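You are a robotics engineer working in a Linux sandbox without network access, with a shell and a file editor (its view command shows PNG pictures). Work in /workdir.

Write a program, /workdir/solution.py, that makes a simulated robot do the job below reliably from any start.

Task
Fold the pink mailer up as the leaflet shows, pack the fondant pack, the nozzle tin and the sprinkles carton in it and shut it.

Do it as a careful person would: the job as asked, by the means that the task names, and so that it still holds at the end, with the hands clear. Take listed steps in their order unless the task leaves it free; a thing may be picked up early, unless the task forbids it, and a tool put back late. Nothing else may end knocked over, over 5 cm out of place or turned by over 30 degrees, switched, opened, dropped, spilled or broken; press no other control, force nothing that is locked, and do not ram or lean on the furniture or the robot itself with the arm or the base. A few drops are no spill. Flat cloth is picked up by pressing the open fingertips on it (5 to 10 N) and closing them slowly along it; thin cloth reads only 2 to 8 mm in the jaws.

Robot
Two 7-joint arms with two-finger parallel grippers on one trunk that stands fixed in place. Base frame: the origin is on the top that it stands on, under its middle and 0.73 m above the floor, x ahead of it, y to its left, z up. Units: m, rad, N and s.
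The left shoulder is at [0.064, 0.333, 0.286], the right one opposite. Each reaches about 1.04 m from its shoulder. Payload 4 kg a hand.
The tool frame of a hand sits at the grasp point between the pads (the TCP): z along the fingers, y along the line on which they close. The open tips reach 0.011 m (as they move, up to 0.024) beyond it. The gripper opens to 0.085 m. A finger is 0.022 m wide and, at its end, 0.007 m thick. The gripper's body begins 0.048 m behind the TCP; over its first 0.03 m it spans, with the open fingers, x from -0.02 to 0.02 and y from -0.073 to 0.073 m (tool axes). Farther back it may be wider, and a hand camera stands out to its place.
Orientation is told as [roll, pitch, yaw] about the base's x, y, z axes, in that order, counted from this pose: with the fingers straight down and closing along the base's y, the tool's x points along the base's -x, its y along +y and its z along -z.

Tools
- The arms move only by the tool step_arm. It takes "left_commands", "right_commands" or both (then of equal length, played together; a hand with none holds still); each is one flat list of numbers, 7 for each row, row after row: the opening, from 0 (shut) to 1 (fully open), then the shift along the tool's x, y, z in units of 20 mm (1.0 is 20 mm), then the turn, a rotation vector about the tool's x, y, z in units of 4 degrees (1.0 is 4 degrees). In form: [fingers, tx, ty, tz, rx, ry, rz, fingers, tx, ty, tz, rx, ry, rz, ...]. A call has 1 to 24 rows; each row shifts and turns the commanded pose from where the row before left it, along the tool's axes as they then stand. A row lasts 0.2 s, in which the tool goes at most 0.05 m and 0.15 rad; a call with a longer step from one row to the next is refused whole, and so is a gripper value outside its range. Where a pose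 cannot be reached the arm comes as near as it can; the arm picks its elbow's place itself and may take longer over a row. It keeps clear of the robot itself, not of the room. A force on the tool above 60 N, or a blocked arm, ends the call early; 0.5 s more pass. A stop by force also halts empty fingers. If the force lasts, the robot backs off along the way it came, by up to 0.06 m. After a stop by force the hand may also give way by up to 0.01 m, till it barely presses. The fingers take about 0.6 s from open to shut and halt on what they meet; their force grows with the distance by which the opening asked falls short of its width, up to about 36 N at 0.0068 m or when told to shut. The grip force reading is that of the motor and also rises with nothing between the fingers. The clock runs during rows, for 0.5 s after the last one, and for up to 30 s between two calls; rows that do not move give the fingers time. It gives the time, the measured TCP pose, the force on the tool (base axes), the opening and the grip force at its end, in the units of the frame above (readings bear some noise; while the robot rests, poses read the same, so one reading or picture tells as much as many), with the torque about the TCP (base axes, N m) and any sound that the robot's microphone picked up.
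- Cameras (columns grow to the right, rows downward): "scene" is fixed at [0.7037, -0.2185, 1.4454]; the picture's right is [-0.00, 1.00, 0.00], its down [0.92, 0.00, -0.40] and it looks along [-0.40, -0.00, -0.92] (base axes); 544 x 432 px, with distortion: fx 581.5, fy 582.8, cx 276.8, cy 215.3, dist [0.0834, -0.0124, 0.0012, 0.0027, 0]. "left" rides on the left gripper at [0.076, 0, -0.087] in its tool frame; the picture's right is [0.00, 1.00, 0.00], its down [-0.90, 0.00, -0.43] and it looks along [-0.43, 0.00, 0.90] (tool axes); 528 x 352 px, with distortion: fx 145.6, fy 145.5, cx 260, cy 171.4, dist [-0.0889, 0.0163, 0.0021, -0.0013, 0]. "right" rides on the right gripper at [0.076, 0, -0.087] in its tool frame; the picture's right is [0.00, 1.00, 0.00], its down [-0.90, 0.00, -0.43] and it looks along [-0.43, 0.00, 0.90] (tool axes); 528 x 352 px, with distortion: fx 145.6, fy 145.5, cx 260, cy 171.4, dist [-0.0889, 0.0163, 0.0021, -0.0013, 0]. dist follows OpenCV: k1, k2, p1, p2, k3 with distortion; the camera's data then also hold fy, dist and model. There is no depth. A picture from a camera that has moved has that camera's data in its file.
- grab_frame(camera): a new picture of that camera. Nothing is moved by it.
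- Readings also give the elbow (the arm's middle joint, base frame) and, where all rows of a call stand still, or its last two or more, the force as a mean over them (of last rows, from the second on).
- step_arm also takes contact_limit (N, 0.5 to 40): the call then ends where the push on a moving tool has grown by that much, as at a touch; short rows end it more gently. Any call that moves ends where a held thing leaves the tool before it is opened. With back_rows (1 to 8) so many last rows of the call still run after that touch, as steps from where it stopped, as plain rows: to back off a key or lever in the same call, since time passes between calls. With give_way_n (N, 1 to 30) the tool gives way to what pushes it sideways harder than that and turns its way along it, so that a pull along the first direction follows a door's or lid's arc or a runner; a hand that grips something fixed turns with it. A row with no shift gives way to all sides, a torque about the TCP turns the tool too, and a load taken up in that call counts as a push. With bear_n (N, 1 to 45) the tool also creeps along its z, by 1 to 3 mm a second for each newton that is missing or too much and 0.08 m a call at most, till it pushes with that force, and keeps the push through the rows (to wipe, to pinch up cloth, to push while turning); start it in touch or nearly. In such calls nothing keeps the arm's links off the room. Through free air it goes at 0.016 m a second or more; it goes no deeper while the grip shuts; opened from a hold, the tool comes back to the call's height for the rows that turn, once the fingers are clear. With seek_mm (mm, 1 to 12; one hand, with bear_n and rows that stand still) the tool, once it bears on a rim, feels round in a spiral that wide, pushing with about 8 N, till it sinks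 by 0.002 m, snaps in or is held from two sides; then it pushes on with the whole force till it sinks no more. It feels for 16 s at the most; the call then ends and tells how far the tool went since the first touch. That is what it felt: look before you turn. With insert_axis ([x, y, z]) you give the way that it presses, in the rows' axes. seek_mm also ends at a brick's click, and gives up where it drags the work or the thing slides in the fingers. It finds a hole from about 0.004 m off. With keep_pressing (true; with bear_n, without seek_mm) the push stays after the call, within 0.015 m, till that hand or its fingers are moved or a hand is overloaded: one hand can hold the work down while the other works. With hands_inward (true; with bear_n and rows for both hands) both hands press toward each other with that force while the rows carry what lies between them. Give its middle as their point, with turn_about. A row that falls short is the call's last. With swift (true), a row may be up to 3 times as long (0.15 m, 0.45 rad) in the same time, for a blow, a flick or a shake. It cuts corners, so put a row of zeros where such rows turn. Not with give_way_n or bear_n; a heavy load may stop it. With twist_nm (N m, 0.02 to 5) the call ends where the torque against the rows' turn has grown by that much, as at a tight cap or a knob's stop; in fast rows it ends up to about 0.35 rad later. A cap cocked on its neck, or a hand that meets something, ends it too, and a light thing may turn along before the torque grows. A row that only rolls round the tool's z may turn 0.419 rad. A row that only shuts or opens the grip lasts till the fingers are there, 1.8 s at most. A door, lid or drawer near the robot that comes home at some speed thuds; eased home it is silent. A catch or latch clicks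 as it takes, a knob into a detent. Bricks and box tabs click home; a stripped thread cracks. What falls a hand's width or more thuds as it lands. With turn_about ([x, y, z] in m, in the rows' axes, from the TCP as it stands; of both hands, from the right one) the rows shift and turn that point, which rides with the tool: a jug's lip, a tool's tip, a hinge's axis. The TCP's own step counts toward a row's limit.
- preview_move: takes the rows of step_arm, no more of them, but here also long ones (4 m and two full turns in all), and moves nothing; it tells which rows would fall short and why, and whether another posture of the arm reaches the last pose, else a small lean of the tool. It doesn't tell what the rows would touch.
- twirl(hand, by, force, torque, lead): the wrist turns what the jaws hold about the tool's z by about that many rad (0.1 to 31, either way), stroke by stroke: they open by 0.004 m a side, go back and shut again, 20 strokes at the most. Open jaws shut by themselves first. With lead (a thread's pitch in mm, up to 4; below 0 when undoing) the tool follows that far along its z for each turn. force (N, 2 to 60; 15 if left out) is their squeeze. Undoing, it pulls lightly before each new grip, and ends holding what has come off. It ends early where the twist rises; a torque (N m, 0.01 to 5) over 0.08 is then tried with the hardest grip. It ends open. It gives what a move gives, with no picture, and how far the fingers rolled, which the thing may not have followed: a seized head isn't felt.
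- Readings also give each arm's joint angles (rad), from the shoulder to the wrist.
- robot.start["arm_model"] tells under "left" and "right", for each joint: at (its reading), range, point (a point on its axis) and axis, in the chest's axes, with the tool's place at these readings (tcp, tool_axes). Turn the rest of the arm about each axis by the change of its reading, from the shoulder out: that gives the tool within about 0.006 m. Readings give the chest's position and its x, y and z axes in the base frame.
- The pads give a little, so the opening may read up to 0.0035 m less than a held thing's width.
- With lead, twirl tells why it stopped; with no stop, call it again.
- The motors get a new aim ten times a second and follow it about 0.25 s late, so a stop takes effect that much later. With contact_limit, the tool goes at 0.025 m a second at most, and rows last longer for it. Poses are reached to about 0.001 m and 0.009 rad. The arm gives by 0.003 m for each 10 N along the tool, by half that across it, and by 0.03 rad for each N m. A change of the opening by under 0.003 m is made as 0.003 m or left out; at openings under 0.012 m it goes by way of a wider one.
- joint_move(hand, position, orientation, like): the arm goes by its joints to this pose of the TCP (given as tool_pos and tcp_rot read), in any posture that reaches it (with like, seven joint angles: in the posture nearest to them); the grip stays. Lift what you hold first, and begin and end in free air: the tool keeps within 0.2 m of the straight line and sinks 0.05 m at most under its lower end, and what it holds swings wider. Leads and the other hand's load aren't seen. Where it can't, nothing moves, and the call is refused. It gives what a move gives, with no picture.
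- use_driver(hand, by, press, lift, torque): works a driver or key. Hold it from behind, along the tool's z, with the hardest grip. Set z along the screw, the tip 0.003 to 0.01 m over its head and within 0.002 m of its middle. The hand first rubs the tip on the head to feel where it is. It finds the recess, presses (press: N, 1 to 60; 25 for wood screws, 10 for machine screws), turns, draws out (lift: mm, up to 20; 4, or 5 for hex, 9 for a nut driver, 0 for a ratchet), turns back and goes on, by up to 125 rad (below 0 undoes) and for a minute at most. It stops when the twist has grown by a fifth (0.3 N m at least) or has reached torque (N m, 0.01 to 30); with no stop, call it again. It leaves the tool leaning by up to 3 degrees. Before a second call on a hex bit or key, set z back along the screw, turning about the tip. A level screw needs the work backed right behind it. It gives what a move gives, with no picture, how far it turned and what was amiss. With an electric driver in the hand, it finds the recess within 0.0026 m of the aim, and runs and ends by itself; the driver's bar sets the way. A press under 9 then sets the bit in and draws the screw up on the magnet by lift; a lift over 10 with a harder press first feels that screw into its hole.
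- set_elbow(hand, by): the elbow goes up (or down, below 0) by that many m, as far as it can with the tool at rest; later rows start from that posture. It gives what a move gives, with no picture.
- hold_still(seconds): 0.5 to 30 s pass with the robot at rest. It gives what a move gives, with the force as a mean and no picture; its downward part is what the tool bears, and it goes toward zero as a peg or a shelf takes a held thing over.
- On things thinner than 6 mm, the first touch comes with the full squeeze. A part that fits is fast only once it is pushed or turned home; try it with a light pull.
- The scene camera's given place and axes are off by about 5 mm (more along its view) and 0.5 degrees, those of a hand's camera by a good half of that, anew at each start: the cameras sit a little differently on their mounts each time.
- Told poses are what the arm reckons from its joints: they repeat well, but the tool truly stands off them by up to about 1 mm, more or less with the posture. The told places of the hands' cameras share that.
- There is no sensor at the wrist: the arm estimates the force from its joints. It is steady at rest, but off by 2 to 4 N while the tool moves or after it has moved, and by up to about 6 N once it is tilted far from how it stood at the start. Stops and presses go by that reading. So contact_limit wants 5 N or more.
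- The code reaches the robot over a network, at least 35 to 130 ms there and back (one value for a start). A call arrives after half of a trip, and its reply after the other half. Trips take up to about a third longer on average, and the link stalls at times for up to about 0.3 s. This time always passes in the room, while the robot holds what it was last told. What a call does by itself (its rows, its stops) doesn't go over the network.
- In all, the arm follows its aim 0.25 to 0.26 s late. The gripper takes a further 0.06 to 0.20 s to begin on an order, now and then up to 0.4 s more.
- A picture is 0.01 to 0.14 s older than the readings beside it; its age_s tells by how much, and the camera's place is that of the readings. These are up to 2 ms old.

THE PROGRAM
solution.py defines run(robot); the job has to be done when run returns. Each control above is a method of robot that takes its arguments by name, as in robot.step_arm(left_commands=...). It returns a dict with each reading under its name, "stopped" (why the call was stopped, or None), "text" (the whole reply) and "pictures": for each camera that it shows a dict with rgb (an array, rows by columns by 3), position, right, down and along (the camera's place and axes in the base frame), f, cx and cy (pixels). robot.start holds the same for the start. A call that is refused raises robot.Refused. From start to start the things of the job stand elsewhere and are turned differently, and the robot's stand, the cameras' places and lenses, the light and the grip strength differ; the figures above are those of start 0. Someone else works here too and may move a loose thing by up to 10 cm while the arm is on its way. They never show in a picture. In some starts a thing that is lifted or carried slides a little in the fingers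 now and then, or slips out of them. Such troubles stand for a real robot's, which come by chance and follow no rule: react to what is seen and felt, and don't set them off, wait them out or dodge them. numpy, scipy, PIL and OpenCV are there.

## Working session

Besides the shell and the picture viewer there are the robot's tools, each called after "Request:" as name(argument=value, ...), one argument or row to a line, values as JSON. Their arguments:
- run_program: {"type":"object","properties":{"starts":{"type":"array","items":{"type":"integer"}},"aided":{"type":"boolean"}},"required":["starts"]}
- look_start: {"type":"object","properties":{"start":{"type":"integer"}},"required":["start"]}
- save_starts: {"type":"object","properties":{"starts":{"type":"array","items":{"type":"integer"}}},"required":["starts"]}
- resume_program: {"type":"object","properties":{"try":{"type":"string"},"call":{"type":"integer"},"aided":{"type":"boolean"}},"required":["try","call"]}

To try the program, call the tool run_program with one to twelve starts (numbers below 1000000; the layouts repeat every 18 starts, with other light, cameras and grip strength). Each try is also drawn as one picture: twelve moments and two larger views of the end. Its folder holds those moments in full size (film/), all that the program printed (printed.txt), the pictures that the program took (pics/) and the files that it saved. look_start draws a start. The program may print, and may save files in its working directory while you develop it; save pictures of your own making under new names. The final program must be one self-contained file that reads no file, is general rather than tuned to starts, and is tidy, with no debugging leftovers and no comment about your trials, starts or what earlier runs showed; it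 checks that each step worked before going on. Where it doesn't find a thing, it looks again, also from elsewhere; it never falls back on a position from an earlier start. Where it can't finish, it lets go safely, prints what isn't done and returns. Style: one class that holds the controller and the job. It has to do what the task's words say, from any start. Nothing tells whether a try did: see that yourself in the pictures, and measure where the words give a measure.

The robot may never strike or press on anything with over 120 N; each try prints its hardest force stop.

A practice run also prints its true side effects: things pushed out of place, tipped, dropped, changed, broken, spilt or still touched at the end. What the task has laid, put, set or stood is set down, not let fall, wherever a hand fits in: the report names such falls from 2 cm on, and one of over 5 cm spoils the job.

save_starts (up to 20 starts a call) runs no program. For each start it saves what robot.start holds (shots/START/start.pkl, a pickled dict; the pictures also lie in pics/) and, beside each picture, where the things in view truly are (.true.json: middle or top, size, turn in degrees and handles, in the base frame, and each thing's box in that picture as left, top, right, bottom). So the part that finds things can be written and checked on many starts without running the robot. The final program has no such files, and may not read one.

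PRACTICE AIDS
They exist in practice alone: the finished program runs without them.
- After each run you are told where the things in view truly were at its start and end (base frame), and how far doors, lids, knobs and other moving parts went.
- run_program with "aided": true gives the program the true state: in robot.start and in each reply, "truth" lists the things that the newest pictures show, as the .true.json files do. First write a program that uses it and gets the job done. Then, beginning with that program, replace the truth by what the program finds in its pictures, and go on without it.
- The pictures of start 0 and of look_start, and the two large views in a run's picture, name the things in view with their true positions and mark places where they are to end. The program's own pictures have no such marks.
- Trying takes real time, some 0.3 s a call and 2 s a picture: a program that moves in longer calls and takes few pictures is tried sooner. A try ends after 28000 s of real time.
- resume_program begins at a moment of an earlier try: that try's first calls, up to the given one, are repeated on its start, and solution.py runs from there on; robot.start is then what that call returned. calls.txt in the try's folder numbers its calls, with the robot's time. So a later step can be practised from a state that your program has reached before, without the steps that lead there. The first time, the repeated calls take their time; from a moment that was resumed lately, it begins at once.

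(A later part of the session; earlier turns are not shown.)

```bash
cd /workdir; ls; ls src dev; wc -l src/*; cat src/build.sh
```

```text
__pycache__
dev
geo.py
pics
runs
shots
solution.py
src
start0
v
dev:
cam.py
e1.py
e10.py
e11.py
e12.py
e13.py
e14.py
e15.py
e16.py
e17.py
e18.py
e19.py
e2.py
e20.py
e21.py
e22.py
e23.py
e24.py
e25.py
e26.py
e27.py
e28.py
e29.py
e3.py
e30.py
e31.py
e32.py
e33.py
e34.py
e35.py
e36.py
e4.py
e5.py
e6.py
e7.py
e8.py
e9.py
lib.py
lib0.py
mont.py
o1.py
o2.py
o3.py
o4.py
o5.py
o6.py
off.py
p1.py
rep.py
st.py
t.py
t2.py
tail.py
x1.py

src:
a_head.py
b_ctl.py
build.sh
c_vis.py
d_pack.py
e_fold.py
f_shut.py
g_run.py
  160 src/a_head.py
  160 src/b_ctl.py
    6 src/build.sh
  335 src/c_vis.py
  271 src/d_pack.py
  259 src/e_fold.py
   90 src/f_shut.py
   45 src/g_run.py
 1326 total
#!/bin/bash
# usage: build.sh [dev tail files...]
cd /workdir
cat src/[a-z]_*.py > solution.py
for f in "$@"; do cat $f >> solution.py; done
python3 -m py_compile solution.py && python3 -m pyflakes solution.py 2>/dev/null; wc -l solution.py
```

```bash
cd /workdir; cat src/a_head.py src/b_ctl.py
```

```text
"""Folds the pink mailer, packs three things in it and shuts it.

Lengths are in mm and angles in degrees. The mailer's frame has its origin on the table under the middle of
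the floor panel, u along the length and v toward the lid; `side` is +1 or -1 for the two ends of u.
"""
import itertools
import re
from types import SimpleNamespace

import cv2
import numpy as np
from scipy.optimize import least_squares
from scipy.spatial import cKDTree
from scipy.spatial.distance import cdist
from scipy.spatial.transform import Rotation

HANDS = ('left', 'right')
CAMERAS = (*HANDS, 'scene')
SIDES = (1, -1)
FLANK = {'left': 1, 'right': -1}
X, Y, Z = np.eye(3)
WORLD = np.eye(4)
FINGERS_DOWN = np.diag([-1., 1., -1.])
SHOULDER = {hand: np.array([60, 330 * FLANK[hand], 286.]) for hand in HANDS}
WRIST = np.array([0, 0, -309, 1.])
NEAREST_WRIST = 256
CARRY_HEIGHT = 36

# The arms' columns and the post between them, as balls: x, y, z, radius.
TRUNK = np.array([(60, y, z, 50) for y in (-330, 330) for z in range(10, 300, 25)]
                 + [(0, 0, z, 53) for z in (10, 40)] + [(x, 0, 95, 30) for x in range(-100, 51, 25)]
                 + [(45 - z / 4, 0, z, 32) for z in range(120, 620, 25)], float)

# The things in the order of packing: their size, the share of their top that is printed pale, their place along u.
ITEMS = {'fondant pack': ((75, 42, 24), .58, -38), 'nozzle tin': ((70, 40, 22), 0, 38),
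         'sprinkles carton': ((72, 38, 25), .35, 0)}

# Panels of the flat blank: parent, a point on the hinge, the hinge's axis, outline.
PANELS = {
    'floor': (None, (0, 0), X, [(-103, -56.5), (103, -56.5), (103, 56.5), (-103, 56.5)]),
    'front': ('floor', (0, -56.5), -X, [(-100, -114), (100, -114), (100, -56.5), (-100, -56.5)]),
    'back': ('floor', (0, 56.5), X, [(-100, 56.5), (100, 56.5), (100, 114.3), (-100, 114.3)]),
    'lid': ('back', (0, 114.3), X, [(-92, 114.3), (92, 114.3), (92, 224), (-92, 224)]),
    'tuck': ('lid', (0, 224), X, [(-87.5, 224), (87.5, 224), (87.5, 258), (75, 275), (-75, 275), (-87.5, 258)]),
}
for k in SIDES:
    for panel, parent, outline in (
            ('front ear', 'front', [(100, -59.5), (151.5, -60), (151.5, -96), (126, -110), (100, -113)]),
            ('back ear', 'back', [(100, 59.5), (151.5, 60), (151.5, 96), (126, 110), (100, 113)]),
            ('outer', 'floor', [(103, -57), (161.3, -57), (161.3, 57), (103, 57)]),
            ('rim', ('outer', k), [(161.3, -54), (168.2, -54), (168.2, 54), (161.3, 54)]),
            ('inner', ('rim', k), [(168.2, -53.5), (224.3, -50.3), (224.3, 50.3), (168.2, 53.5)]),
            ('wing', 'lid', [(92, 116), (105, 119), (118, 131), (131, 146), (140.5, 165), (140.5, 199), (92, 218)])):
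        PANELS[panel, k] = (parent, (k * outline[0][0], 0), -k * Y, [(k * u, v) for u, v in outline])
FLOOR_CORNERS = [(*corner, 0) for corner in PANELS['floor'][3]]

# Where the mailer lies for each stage (x, y, yaw), by whether its lid points toward the robot or away from it.
# 'wings' tells whether the cameras face inward at the wings, the hands' lean, the lid's tilt and the mailer's shift.
PLANS = {
    'toward': dict(drag=(290, 0), flat=(305, 0, 90), first=(315, -70, 110), second=(285, 20, 90), shut=(285, 20, 90),
                   wings=(False, 6, 50, 0)),
    'away': dict(drag=(315, 0), flat=(335, 0, -90), first=(355, 30, -90), second=(365, -30, -90), shut=(355, 0, -90),
                 wings=(True, -3, 48, 25)),
}


def unit(vector):
    return np.asarray(vector, float) / np.maximum(np.linalg.norm(vector, axis=-1, keepdims=True), 1e-9)


def sin(angle):
    return np.sin(np.radians(angle))


def cos(angle):
    return np.cos(np.radians(angle))


def heading(vector):
    return np.degrees(np.arctan2(vector[1], vector[0]))


def wrap(angle):
    return (angle + 180) % 360 - 180


def square(size):
    return np.ones((size, size), np.uint8)


def frame(origin=(0, 0, 0), axes=np.eye(3)):
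    pose = np.eye(4)
    pose[:3, :3], pose[:3, 3] = axes, origin
    return pose


def turn(axis, angle, about=(0, 0, 0)):
    axes = cv2.Rodrigues(np.radians(angle) * np.asarray(axis, float))[0]
    return frame(about - axes @ about, axes)


def on_table(x, y, yaw):
    return frame((x, y, 0)) @ turn(Z, yaw)


def carry(pose, points):
    return np.asarray(points, float) @ pose[:3, :3].T + pose[:3, 3]


def up(pose, height):
    return frame((0, 0, height)) @ pose


def drawn_back(pose, distance):
    return pose @ frame((0, 0, -distance))


def tip_reach(gap):
    return np.sqrt(57 ** 2 - (gap / 2 - 5.7) ** 2) - 33


def aim(point, camera, lean=(0, 0), gap=0., x=0., y=0.):
    """The tool pose that puts the fingertips, taken at (x, y) of the tool's axes, on a point.

    The hand's camera stands toward the heading `camera`, and the wrist leans toward +u and +v by `lean`.
    """
    along = -unit([*np.tan(np.radians(lean)), 1])
    across = unit(np.cross(along, [cos(camera), sin(camera), 0]))
    axes = np.column_stack([np.cross(across, along), across, along])
    return frame(point - axes @ [x, y, tip_reach(gap)], axes)


def flap_path(length, radius, top):
    """Where a finger's edge goes, as (distance out from the hinge, height), to lift a flat flap and to fold it over."""
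    lift = [((length - 7) * cos(a), length * sin(a) - a / 10) for a in (0, 4, 8, 14, 20, 26, 32, 38, 44)]
    over = [(radius * cos(a) + 1.5 * sin(a), 1.5 + radius * sin(a) - 1.5 * cos(a)) for a in np.linspace(80, top, 7)]
    return lift, [(.45 * length, .75 * length)] + over


def lid_frame(tilt):
    """The lid's frame on the standing back wall: the origin on its hinge and z along it."""
    return frame((0, np.interp(tilt, (-3, 30), (59.5, 55.2)), 59.3)) @ turn(X, tilt)


def hand_balls(pose, gap):
    """Balls that fill a hand; the first four are its fingertips."""
    y, z = gap / 2, tip_reach(gap)
    half = [(5, y + 3, z - 5, 6), (-5, y + 3, z - 5, 6), (0, y + 4, z - 22, 11), (0, y + 13, z - 46, 16),
            (0, y / 2 + 30, -58, 18), (0, y / 2 + 6, -48, 18), (0, 36, -82, 26), (60, 22, -155, 30)]
    balls = np.array([(x, side * y, z, radius) for x, y, z, radius in half for side in SIDES]
                     + [(0, 0, -72, 26), (79, 0, -100, 25), (-40, 0, -102, 23), (0, 0, -309, 52)]
                     + [(0, 0, z, 43) for z in range(-120, -280, -38)], float)
    balls[:, :3] = carry(pose, balls[:, :3])
    return balls


def clearance(balls, others):
    return (cdist(balls[:, :3], others[:, :3]) - balls[:, 3:] - others[:, 3]).min(initial=1e3)


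class MailerJob:
    """Steers the two arms, finds the things in the pictures and does the job."""

    def __init__(self, robot):
        self.robot, self.last, self.clicks = robot, {}, 0
        self.note(robot.start)
        self.target = {hand: self.measured(hand) for hand in HANDS}
        self.gap = {hand: min(85, self.opening(hand)) for hand in HANDS}
        self.edge_points, self.face_points = self.trace_blank()
        self.white = {camera: np.zeros(2) for camera in CAMERAS}
        self.belief = dict.fromkeys(['x', 'y', 'yaw', *PANELS, *itertools.product(CAMERAS, (*range(6), 'blur'))], 0.)
        self.expected = {}
        self.things, self.slipped, self.packed, self.held = {}, set(), [], None
        self.overview, self.plan, self.room = [], None, 450

    # ---- Readings ----

    def note(self, reply):
        self.last.update(reply)
        self.clicks += reply.get('text', '').count('click')
        return reply

    def measured(self, hand):
        axes = Rotation.from_euler('xyz', self.last[hand + '_tcp_rot']).as_matrix() @ FINGERS_DOWN
        return frame(1000 * np.array(self.last[hand + '_tool_pos']), axes)

    def opening(self, hand):
        return 1000 * self.last[hand + '_opening']

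    def push(self, hand):
        """The force with which a hand presses down."""
        return self.last[hand + '_ft_force'][2]

    # ---- Moves ----

    @staticmethod
    def rows(start, marks):
        numbers = []
        for pose, gap in marks:
            step, start = np.linalg.inv(start) @ pose, pose
            numbers += [gap / 85, *step[:3, 3] / 20, *Rotation.from_matrix(step[:3, :3]).as_rotvec(degrees=True) / 4]
        return [float(number) for number in numbers]

    def send(self, marks, **options):
        """Runs each hand's rows, given as (pose, gap). Returns whether they ran to the end without a touch."""
        while all(marks.values()):
            reply = self.note(self.robot.step_arm(**options, **{
                hand + '_commands': self.rows(self.target[hand], rows[:24]) for hand, rows in marks.items()}))
            stop = reply['stopped'] or ('a pose is out of reach' if 'out of reach' in reply['text'] else '')
            row = re.search(r'row (\d+)', stop)
            done = int(row[1]) if row else 24
            for hand, rows in marks.items():
                self.target[hand], self.gap[hand] = rows[:done][-1]
                if stop:
                    self.target[hand] = self.measured(hand)
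            if 'held thing' in stop and not self.held:
                self.play({hand: [rows[:done][-1]] for hand, rows in marks.items()}, base=WORLD)
            elif stop and 'contact_limit' in options and 'held thing' not in stop:
                return False
            elif stop:
                raise RuntimeError(stop)
            marks = {hand: rows[done:] for hand, rows in marks.items()}
        return True

    def play(self, ways, speed=200, spin=37, base=None, **options):
        """Moves hands in step through poses of the mailer's frame, each given alone or as (pose, gap)."""
        base = self.box if base is None else base
        marks = {hand: [(self.target[hand], self.gap[hand])] for hand in ways}
        for steps in itertools.zip_longest(*ways.values()):
            legs = {}
            for hand, step in zip(ways, steps):
                start, gap = marks[hand][-1]
                pose, gap = step if isinstance(step, tuple) else (step, gap)
                end = start if pose is None else base @ pose
                rotation = Rotation.from_matrix(start[:3, :3].T @ end[:3, :3]).as_rotvec(degrees=True)
                legs[hand] = (start, end[:3, 3] - start[:3, 3], rotation, gap)
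            seconds = max(max(np.linalg.norm(shift) / speed, np.linalg.norm(rotation) / spin)
                          for _, shift, rotation, _ in legs.values())
            count = int(seconds / .2 - 1e-6) + 1
            for hand, (start, shift, rotation, gap) in legs.items():
                marks[hand] += [(frame(shift * share) @ start @ turn(rotation, share), gap)
                                for share in np.arange(1, count + 1) / count]
        return self.send({hand: rows[1:] for hand, rows in marks.items()}, **options)

    def move(self, hand, *steps, **options):
        return self.play({hand: steps}, **options)

    def grip(self, gaps):
        changes = {hand: [(self.target[hand], gap)] for hand, gap in gaps.items() if gap != self.gap[hand]}
        if changes:
            self.send(changes)

    def pinch(self, *hands):
        self.grip(dict.fromkeys(hands, 0))
        if not all(.7 < self.opening(hand) < 9 for hand in hands):
            raise RuntimeError('the fingers missed the card')

    def wait(self, seconds):
        self.note(self.robot.hold_still(seconds=seconds))

    @staticmethod
    def posture(hand, pose):
        """A pose's roll about the vertical, its lean in the rolled axes and the bearing of its wrist."""
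        axis = np.cross(-Z, pose[:3, 2])
        lean = unit(axis) * np.degrees(np.arctan2(np.linalg.norm(axis), -pose[2, 2]))
        roll = heading((turn(lean, -1) @ pose)[:, 0])
        return roll, carry(turn(Z, -roll), lean), heading((pose @ WRIST)[:3] - SHOULDER[hand])

    def route(self, hand, goal, start=None, count=8):
        """Poses on to a goal that roll the way the last joint allows and keep the wrist off the shoulder."""
        now = start is None
        start = self.target[hand] if now else start
        (roll, lean, bearing), (end_roll, end_lean, end_bearing) = self.posture(hand, start), self.posture(hand, goal)
        twist = wrap(roll - bearing)
        if now:
            joint = -FLANK[hand] * np.degrees(self.last[hand + '_joint angles'][6])
            twist = joint + wrap(twist - joint)
        rolled = wrap(end_roll - end_bearing) - twist + wrap(end_bearing - bearing)
        poses = []
        for share in np.arange(1, count) / count:
            pose = (frame((1 - share) * start[:3, 3] + share * goal[:3, 3]) @ turn(Z, roll + share * rolled)
                    @ turn((1 - share) * lean + share * end_lean, 1) @ turn(X, 180))
            arm = (pose @ WRIST)[:3] - SHOULDER[hand]
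            lack = np.sqrt(max(0, NEAREST_WRIST ** 2 - arm[2] ** 2)) - np.hypot(*arm[:2])
            poses.append(frame(max(0, lack) * unit(arm * (1, 1, 0))) @ pose)
        return poses + [goal]

    def travel(self, goals, base=None):
        base = self.box if base is None else base
        goals = {hand: base @ goal for hand, goal in goals.items()}
        far = {hand: goal for hand, goal in goals.items() if np.abs(goal - self.target[hand]).max() > 1e-3}
        if far:
            self.play({hand: self.route(hand, goal) for hand, goal in far.items()}, 240, 42, WORLD)

    def lift(self, hand, height):
        self.move(hand, up(self.target[hand], height), base=WORLD)

    @staticmethod
    def aside(hand):
        return aim((330, 300 * FLANK[hand], 200), 90 * FLANK[hand])

    def rest(self, *hands):
        self.travel({hand: self.aside(hand) for hand in hands or HANDS}, WORLD)

    def withdraw(self):
        """Sets down what is held, lets go of the card and takes both hands out of the way."""
        if self.held:
            self.let_down()
        for hand in HANDS:
            self.target[hand] = self.measured(hand)
        self.grip({hand: max(self.gap[hand], 30) for hand in HANDS})
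        for hand in HANDS:
            if self.target[hand][2, 3] < 190:
                try:
                    self.move(hand, drawn_back(self.target[hand], 45), base=WORLD, speed=80)
                except RuntimeError as trouble:
                    print(f'The {hand} hand cannot draw straight back: {trouble}')
                self.travel({hand: up(self.target[hand], max(0, 150 - self.target[hand][2, 3]))}, WORLD)
        self.rest()
```

```bash
cd /workdir; cat src/c_vis.py
```

```text
    # ---- Pictures ----

    def photo(self, *cameras):
        return [self.view(camera, self.note(self.robot.grab_frame(camera=camera))['pictures'][camera])
                for camera in cameras]

    def view(self, camera, picture):
        """Straightens a picture and sorts its pixels into the colours of the job."""
        f, centre = picture['f'], np.array([picture['cx'], picture['cy']])
        lens = np.array([[f, 0, centre[0]], [0, picture.get('fy', f), centre[1]], [0, 0, 1.]])
        centre = centre + 24
        height, width = np.array(picture['rgb'].shape[:2]) + 48
        pinhole = np.array([[f, 0, centre[0]], [0, f, centre[1]], [0, 0, 1.]])
        maps = cv2.initUndistortRectifyMap(lens, np.array(picture.get('dist', [0] * 5), float), None, pinhole,
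                                           (int(width), int(height)), cv2.CV_32FC1)
        rgb = cv2.remap(np.asarray(picture['rgb'], np.float32), *maps, cv2.INTER_LINEAR)
        rgb = cv2.GaussianBlur(rgb, (0, 0), .7)
        light = rgb.max(axis=2)
        chroma = np.log((rgb[..., ::2] + 8) / (rgb[..., 1:2] + 8))
        for window in (.14, .07):
            grey = (light > 85) & (np.abs(chroma - self.white[camera]).max(axis=2) < window)
            if grey.sum() > 3000:
                self.white[camera] = np.median(chroma[grey], axis=0)
        red, blue = np.moveaxis(chroma - self.white[camera], 2, 0)
        dark = light < .42 * (np.median(light[grey]) if grey.any() else 170)
        floor = (blue < -.1) & (blue > -.45) | dark
        floor = cv2.dilate(cv2.morphologyEx(floor.astype(np.uint8), cv2.MORPH_OPEN, square(21)), square(9)) > 0
        floor &= blue > -.5
        colours = {'fondant pack': np.min([blue / .34, (blue - .6 * red) / .22, (red + .02) / .12], axis=0),
                   'nozzle tin': -red / .42, 'sprinkles carton': (-blue - .14) / .26 * ~floor}
        colours = {name: np.clip(level, 0, 1) * (light > 40) for name, level in colours.items()}
        goods = sum(colours.values()) > .5
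        pinkness = (red + .55 * blue - .16).astype(np.float32)
        pink = (pinkness > 0) & ~goods & (light > 40)
        told = frame(1000 * np.array(picture['position']), Rotation.from_matrix(
            np.column_stack([picture['right'], picture['down'], picture['along']])).as_matrix())
        view = SimpleNamespace(camera=camera, told=told, f=f, centre=centre, light=light, colours=colours)
        view.pink = cv2.morphologyEx(pink.astype(np.uint8), cv2.MORPH_CLOSE, square(3))
        view.patches = cv2.connectedComponents(cv2.dilate(view.pink, square(5)))[1]
        dark = cv2.morphologyEx((dark & ~pink & ~goods).astype(np.uint8), cv2.MORPH_OPEN, square(5))
        view.hidden = (cv2.dilate(dark, square(7)) > 0) | self.behind_arms(view)
        view.blind = view.hidden | (cv2.dilate(goods.astype(np.uint8), square(7)) > 0)
        view.ground = np.where(floor, -1, 1) * ~view.blind
        rows, columns = np.nonzero(view.pink & ~cv2.erode(view.pink, square(3)) & ~view.blind)
        slope = np.column_stack([cv2.Sobel(pinkness, -1, *order)[rows, columns] / 8 for order in ((1, 0), (0, 1))])
        steep = np.maximum(np.linalg.norm(slope, axis=1), 1e-6)
        depth = pinkness[rows, columns] / steep
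        sharp = (steep > .025) & (np.abs(depth) < 2)
        view.normals = -unit(slope[sharp])
        view.edges = np.column_stack([columns, rows])[sharp] + view.normals * depth[sharp, None]
        return view

    def behind_arms(self, view):
        """The pixels of a view that an arm may cover."""
        balls = [TRUNK + (0, 0, 0, 5)]
        for hand in HANDS:
            tool, elbow = self.measured(hand), 1000 * np.array(self.last[hand + '_elbow'])
            parts = hand_balls(tool, self.opening(hand))
            links = [(SHOULDER[hand], elbow)] + [(elbow, (tool @ WRIST)[:3])] * (hand != view.camera)
            balls += [(*point, 62) for link in links for point in np.linspace(*link, 12)]
            balls.append(parts[:14] if hand == view.camera else parts + (0, 0, 0, 5))
        balls = np.vstack(balls)
        offsets = carry(np.linalg.inv(view.told), balls[:, :3])
        limit = np.sqrt(np.maximum(1 - (balls[:, 3] / np.linalg.norm(offsets, axis=1)) ** 2, .3))
        height, width = view.pink.shape
        pixels = (np.dstack(np.meshgrid(np.arange(2, width, 4), np.arange(2, height, 4))) - view.centre) / view.f
        rays = unit(np.dstack([pixels, np.ones(pixels.shape[:2])]))
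        covered = (rays @ unit(offsets).T > limit).any(axis=2)
        return cv2.resize(covered.astype(np.uint8), (width, height), interpolation=cv2.INTER_NEAREST) > 0

    def eye(self, view, belief=None):
        """The camera's pose, with the error of its mount taken out."""
        error = np.array([(belief or self.belief)[view.camera, i] for i in range(6)])
        return view.told @ frame(error[:3]) @ turn(error[3:], 1)

    def project(self, view, points, belief=None):
        """Pixels and depths of points of the base frame."""
        seen = carry(np.linalg.inv(self.eye(view, belief)), points)
        return view.centre + view.f * seen[..., :2] / np.maximum(seen[..., 2:], 5), seen[..., 2]

    def sample(self, view, image, points):
        """An image's values at points of the base frame; zero outside the view."""
        pixels, depth = self.project(view, points)
        columns, rows = np.moveaxis(np.rint(pixels).astype(int), -1, 0)
        inside = (depth > 5) & (rows >= 0) & (rows < image.shape[0]) & (columns >= 0) & (columns < image.shape[1])
        return image[rows * inside, columns * inside] * inside

    # ---- Finding the mailer ----

    @property
    def box(self):
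        return on_table(self.belief['x'], self.belief['y'], self.belief['yaw'])

    def panels(self, belief=None):
        """For each panel, the pose that takes its points on the flat blank to the base frame."""
        belief = belief or self.belief
        poses = {None: up(on_table(belief['x'], belief['y'], belief['yaw']), 1.5)}
        for name, (parent, hinge, axis, _) in PANELS.items():
            poses[name] = poses[parent] @ turn(axis, belief[name], np.array([*hinge, 0.]))
        return np.array([poses[name] for name in PANELS])

    @staticmethod
    def trace_blank():
        """Points along the panels' edges and over their faces, each with its panel's number."""
        edge, face = [], []
        for index, (*_, outline) in enumerate(PANELS.values()):
            corners = np.array([(*corner, 0.) for corner in outline])
            for start, end in zip(corners, np.roll(corners, -1, axis=0)):
                count = int(np.linalg.norm(end - start) / 3) + 1
                edge += [(index, *start + (end - start) * (i + .5) / count, *unit(end - start)) for i in range(count)]
            face += [(index, u, v, 0) for u in range(-216, 217, 16) for v in range(-112, 273, 16)
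                     if cv2.pointPolygonTest(np.float32(outline), (u, v), False) > 0]
        return np.array(edge), np.array(face, float)

    @staticmethod
    def folded(poses, traced):
        """Where traced points of the blank are when its panels have these poses."""
        poses = poses[traced[:, 0].astype(int)]
        return np.einsum('nij,nj->ni', poses[:, :3, :3], traced[:, 1:4]) + poses[:, :3, 3]

    def card(self, belief=None):
        return self.folded(self.panels(belief), self.face_points)

    def silhouette(self, view, belief=None):
        image = np.zeros(view.pink.shape, np.uint8)
        for pose, (*_, outline) in zip(self.panels(belief), PANELS.values()):
            corners = carry(pose, [(*corner, z) for corner in outline for z in (-1.5, 1.5)])
            pixels, depth = self.project(view, corners, belief)
            near, far = corners[depth <= 10], corners[depth > 10]
            if len(near) and len(far):
                share = (10 - depth[depth <= 10, None]) / (depth[depth > 10] - depth[depth <= 10, None])
                cuts = near[:, None] + share[..., None] * (far - near[:, None])
                pixels = self.project(view, np.vstack([far, *cuts]), belief)[0]
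            if len(far):
                cv2.fillConvexPoly(image, cv2.convexHull(np.int32(pixels * 8)), 1, shift=3)
        return image

    def match(self, view, gate):
        """Pairs the edge pixels of the pink area with the nearest points on the model's silhouette."""
        poses, image = self.panels(), self.silhouette(view)
        points = self.folded(poses, self.edge_points)
        axes = poses[self.edge_points[:, 0].astype(int), :3, :3]
        eye = self.eye(view)
        across = np.cross(np.einsum('nij,nj->ni', axes, self.edge_points[:, 4:]), points - eye[:3, 3])
        found = []
        for outward in (across, -across):
            traced = self.edge_points[:, :4].copy()
            traced[:, 3] = 1.5 * np.sign(np.sum(outward * axes[:, :, 2], axis=1))
            pixels, depth = self.project(view, self.folded(poses, traced))
            normals = unit((outward @ eye[:3, :3])[:, :2])
            free = depth > 15
            for step in (1.6, 3):
                column, row = np.clip(np.rint(pixels + step * normals), 0, np.array(image.shape[::-1]) - 1).T
                free &= image[row.astype(int), column.astype(int)] == 0
            found.append(np.hstack([traced, pixels, normals])[free])
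        found = np.vstack(found)
        if not len(found) or not len(view.edges):
            return np.zeros((0, 4)), np.zeros((0, 2)), np.zeros((0, 2))
        scale = 2 + 1.5 * gate
        distance, index = cKDTree(found[:, 4:] * (1, 1, scale, scale)).query(
            np.hstack([view.edges, scale * view.normals]))
        near = (distance < 2 + 3 * gate) & (np.sum(found[index, 6:] * view.normals, axis=1) > .7)
        return found[index[near], :4], found[index[near], 6:], view.edges[near]

    def fit(self, views, play, priors=()):
        """Adjusts the mailer's place, by about `play`, and its folds to the views; returns the place's doubt."""
        priors = {'x': (self.belief['x'], play), 'y': (self.belief['y'], play), 'yaw': (self.belief['yaw'], play / 2),
                  **self.expected, **dict(priors)}
        names, (prior, spread) = list(priors), np.array(list(priors.values()), float).T
        for gate in (6, 4, 3, 2, 1.5, 1, 1):
            pairs = [self.match(view, gate) for view in views]

            def gaps(belief):
                poses = self.panels(belief)
                return np.concatenate([
                    np.sum((self.project(view, self.folded(poses, traced), belief)[0] - edges) * normals, axis=1)
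                    + belief[view.camera, 'blur'] for view, (traced, normals, edges) in zip(views, pairs)])

            gap = gaps(self.belief)
            slopes = np.column_stack([(gaps({**self.belief, name: self.belief[name] + .02}) - gap) / .02
                                      for name in names])
            weighted = slopes.T / (1 + (gap / gate) ** 2) ** 2 / (4 + 2 * gate ** 2)
            covariance = np.linalg.inv(weighted @ slopes + np.diag(spread ** -2))
            values = np.array([self.belief[name] for name in names])
            values -= covariance @ (weighted @ gap + (values - prior) / spread ** 2)
            self.belief.update(zip(names, values))
        return np.sqrt(np.diag(covariance)[:3] @ (1, 1, 3))

    def misfit(self, views, belief=None):
        """The share of the mailer's area in which the model and the views disagree."""
        wrong = area = 0
        for view in views:
            model = self.silhouette(view, belief)
            touched = np.zeros(view.patches.max() + 1, np.uint8)
            touched[view.patches[self.silhouette(view) > 0]] = 1
            pink = touched[view.patches] & view.pink
            wrong += cv2.erode((model != pink) * np.uint8(~view.blind), square(3)).sum()
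            area += (pink * ~view.blind).sum()
        return wrong / max(area, 500)

    def search(self, views, reach, yaws):
        """Tries places within reach of the believed one and takes the one that the pink areas bear out best."""
        step, points = 6, carry(np.linalg.inv(self.box), self.card())
        count, margin = int(reach / step), int(np.linalg.norm(points[:, :2], axis=1).max() / step) + 2
        ticks = np.arange(-count - margin, count + margin + 1) * step
        levels = np.rint(points[:, 2] / 12) * 12
        votes = {}
        for level in set(levels):
            grid = np.dstack(np.meshgrid(ticks + self.belief['x'], ticks + self.belief['y'], level, indexing='ij'))
            votes[level] = sum(self.sample(view, view.pink - 1. * (~view.blind & (view.pink == 0)), grid)
                               for view in views)
        results = []
        for yaw in yaws:
            cells = np.rint(carry(turn(Z, yaw), points)[:, :2] / step).astype(int) + margin
            score = sum(votes[level][i:i + 2 * count + 1, j:j + 2 * count + 1] for (i, j), level in zip(cells, levels))
            results.append((score.max(), yaw, *np.unravel_index(score.argmax(), score.shape)))
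        _, yaw, i, j = max(results)
        self.belief.update(x=self.belief['x'] + (i - count) * step, y=self.belief['y'] + (j - count) * step, yaw=yaw)

    def locate(self, views):
        """Fits the mailer to views, and searches further off if it does not match where it was."""
        before = dict(self.belief)
        doubt, error = self.fit(views, 6), self.misfit(views)
        if error > .04:
            near, self.belief = self.belief, before
            self.search(views, 130, before['yaw'] + np.arange(-48, 49, 6))
            far_doubt, far_error = self.fit(views, 12), self.misfit(views)
            if far_error < .8 * error:
                return far_doubt, far_error
            self.belief = near
        return doubt, error

    def look(self, cameras=HANDS):
        """Finds the mailer anew. Returns the views and how far its floor's corners are from where they were."""
        before, views = dict(self.belief), self.photo(*cameras)
        corners = carry(self.box, FLOOR_CORNERS)
        doubt, error = self.locate(views)
        if doubt > 1.3 or error > .04:
            self.belief = before
            views += self.photo(*(camera for camera in CAMERAS if camera not in cameras))
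            doubt, error = self.locate(views)
        if doubt > 4 or error > .25:
            raise RuntimeError('the mailer cannot be made out')
        return views, np.linalg.norm(carry(self.box, FLOOR_CORNERS) - corners, axis=1).max()

    def expect(self, angles, spread=4):
        for name, angle in angles.items():
            self.belief[name], self.expected[name] = angle, (angle, spread)

    def gauge(self, name, views, angles):
        """Tries angles for a fold and keeps the one that suits the views clearly better than the believed one."""
        errors = [self.misfit(views, {**self.belief, name: angle}) for angle in angles]
        if min(errors) < .8 * self.misfit(views) - .002:
            self.expect({name: angles[np.argmin(errors)]}, 6)
            self.fit(views, 6)
        return self.belief[name]

    def confirm(self, name, angle, least):
        """Checks in new pictures that a fold, which should rest at about an angle, has reached at least another."""
        self.expect({name: angle}, 7)
        views = self.look(CAMERAS)[0]
        if self.gauge(name, views, range(0, least, 8)) < least:
            raise RuntimeError(f'the fold {name} rests at {self.belief[name]:.0f} degrees')
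        self.expect({name: self.belief[name]})

    # ---- Finding the things ----

    @staticmethod
    def cover(corners, pixels):
        """How much of each pixel lies within the hull of some corners."""
        hull = corners[cv2.convexHull(np.float32(corners), returnPoints=False).ravel()]
        inward = unit(np.roll(hull, -1, axis=0) - hull) @ [[0, 1], [-1, 0]]
        return np.clip(.5 + (pixels @ inward.T - np.sum(hull * inward, axis=1)).min(axis=1) / 2.5, 0, 1)

    def fit_thing(self, name, views, place, size):
        """Fits a block of this size near a place to the patches of a thing's colour."""
        corners = np.array(list(itertools.product((-.5, .5), (-.5, .5), (0, 1)))) * size
        pale = ITEMS[name][1] * (size == ITEMS[name][0])
        label = np.array(list(itertools.product((-.5, .5), (.5 - pale, .5), [1]))) * size
        patches = []
        for view in views:
            around, depth = self.project(view, list(itertools.product(*[(p - 60, p + 60) for p in place], (0, 30))))
            low = np.maximum(around.min(axis=0), 0).astype(int)
            high = np.minimum(around.max(axis=0), view.pink.shape[::-1]).astype(int)
            if depth.min() < 15 or (high <= low).any():
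                continue
            step = max(1, int((high - low).mean() / 45))
            pixels = np.array(list(itertools.product(*map(range, low, high, (step, step)))))
            colour = view.colours[name][pixels[:, 1], pixels[:, 0]]
            others = [view.hidden, view.pink] + [view.colours[other] > .3 for other in ITEMS if other != name]
            known = ~np.any([mask[pixels[:, 1], pixels[:, 0]] for mask in others], axis=0)
            light = view.light[pixels[:, 1], pixels[:, 0]]
            glare = light > 1.08 * np.percentile(light[known], 60) if known.any() else known
            known = known & ~glare | (colour > .5)
            patches.append((view, pixels[known], np.clip(1.5 * colour[known] - .25, 0, 1), known.mean() / depth.mean()))
        patches = [patch[:3] for patch in sorted(patches, key=lambda patch: -patch[3])[:4]]
        if sum(patch[2].sum() for patch in patches) < 60:
            return None

        def errors(guess):
            pose, parts = on_table(*guess), []
            for view, pixels, colour in patches:
                error = self.cover(self.project(view, carry(pose, corners))[0], pixels) - colour
                if pale:
                    error *= 1 - .9 * self.cover(self.project(view, carry(pose, label))[0], pixels)
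                parts.append(error)
            return np.concatenate(parts)

        best = min((least_squares(errors, (*place, yaw), x_scale=(1, 1, 2), max_nfev=14)
                    for yaw in range(10, 360 if pale else 180, 60)), key=lambda result: result.cost)
        return SimpleNamespace(pose=on_table(*best.x), size=size, views=len(patches),
                               misfit=2 * best.cost / sum(patch[2].sum() for patch in patches))

    def colour_peaks(self, name, views):
        """The places over the table where the views show most of a thing's colour, with their strength."""
        grid = np.dstack(np.meshgrid(np.arange(-130, 560, 5.), np.arange(-760, 760, 5.), 18, indexing='ij'))
        hits = sum(self.sample(view, view.colours[name] > .5, grid) for view in views)
        seen = sum(self.sample(view, ~view.hidden | (view.colours[name] > .5), grid) for view in views)
        share = hits / (seen + 1.)
        score = cv2.GaussianBlur(share, (0, 0), 2.5) - 1.3 * cv2.GaussianBlur(share, (0, 0), 10)
        peaks = np.argwhere((score > .06) & (score >= cv2.dilate(score, square(19))))
        return sorted(((score[i, j], tuple(grid[i, j, :2])) for i, j in peaks), reverse=True)[:3]

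    def spot(self, name, views):
        """Finds a thing that lies on the table; one that has slipped from the hand may lie on its side."""
        length, width, height = ITEMS[name][0]
        sizes = [(length, width, height)] + [(length, height, width)] * (name in self.slipped)
        for _, place in self.colour_peaks(name, views):
            fits = [self.fit_thing(name, views, place, size) for size in sizes]
            fits = [self.fit_thing(name, views, thing.pose[:2, 3], thing.size) for thing in fits if thing]
            fits = [thing for thing in fits if thing and thing.misfit < .6]
            if fits:
                return min(fits, key=lambda thing: thing.misfit)
        return None
```

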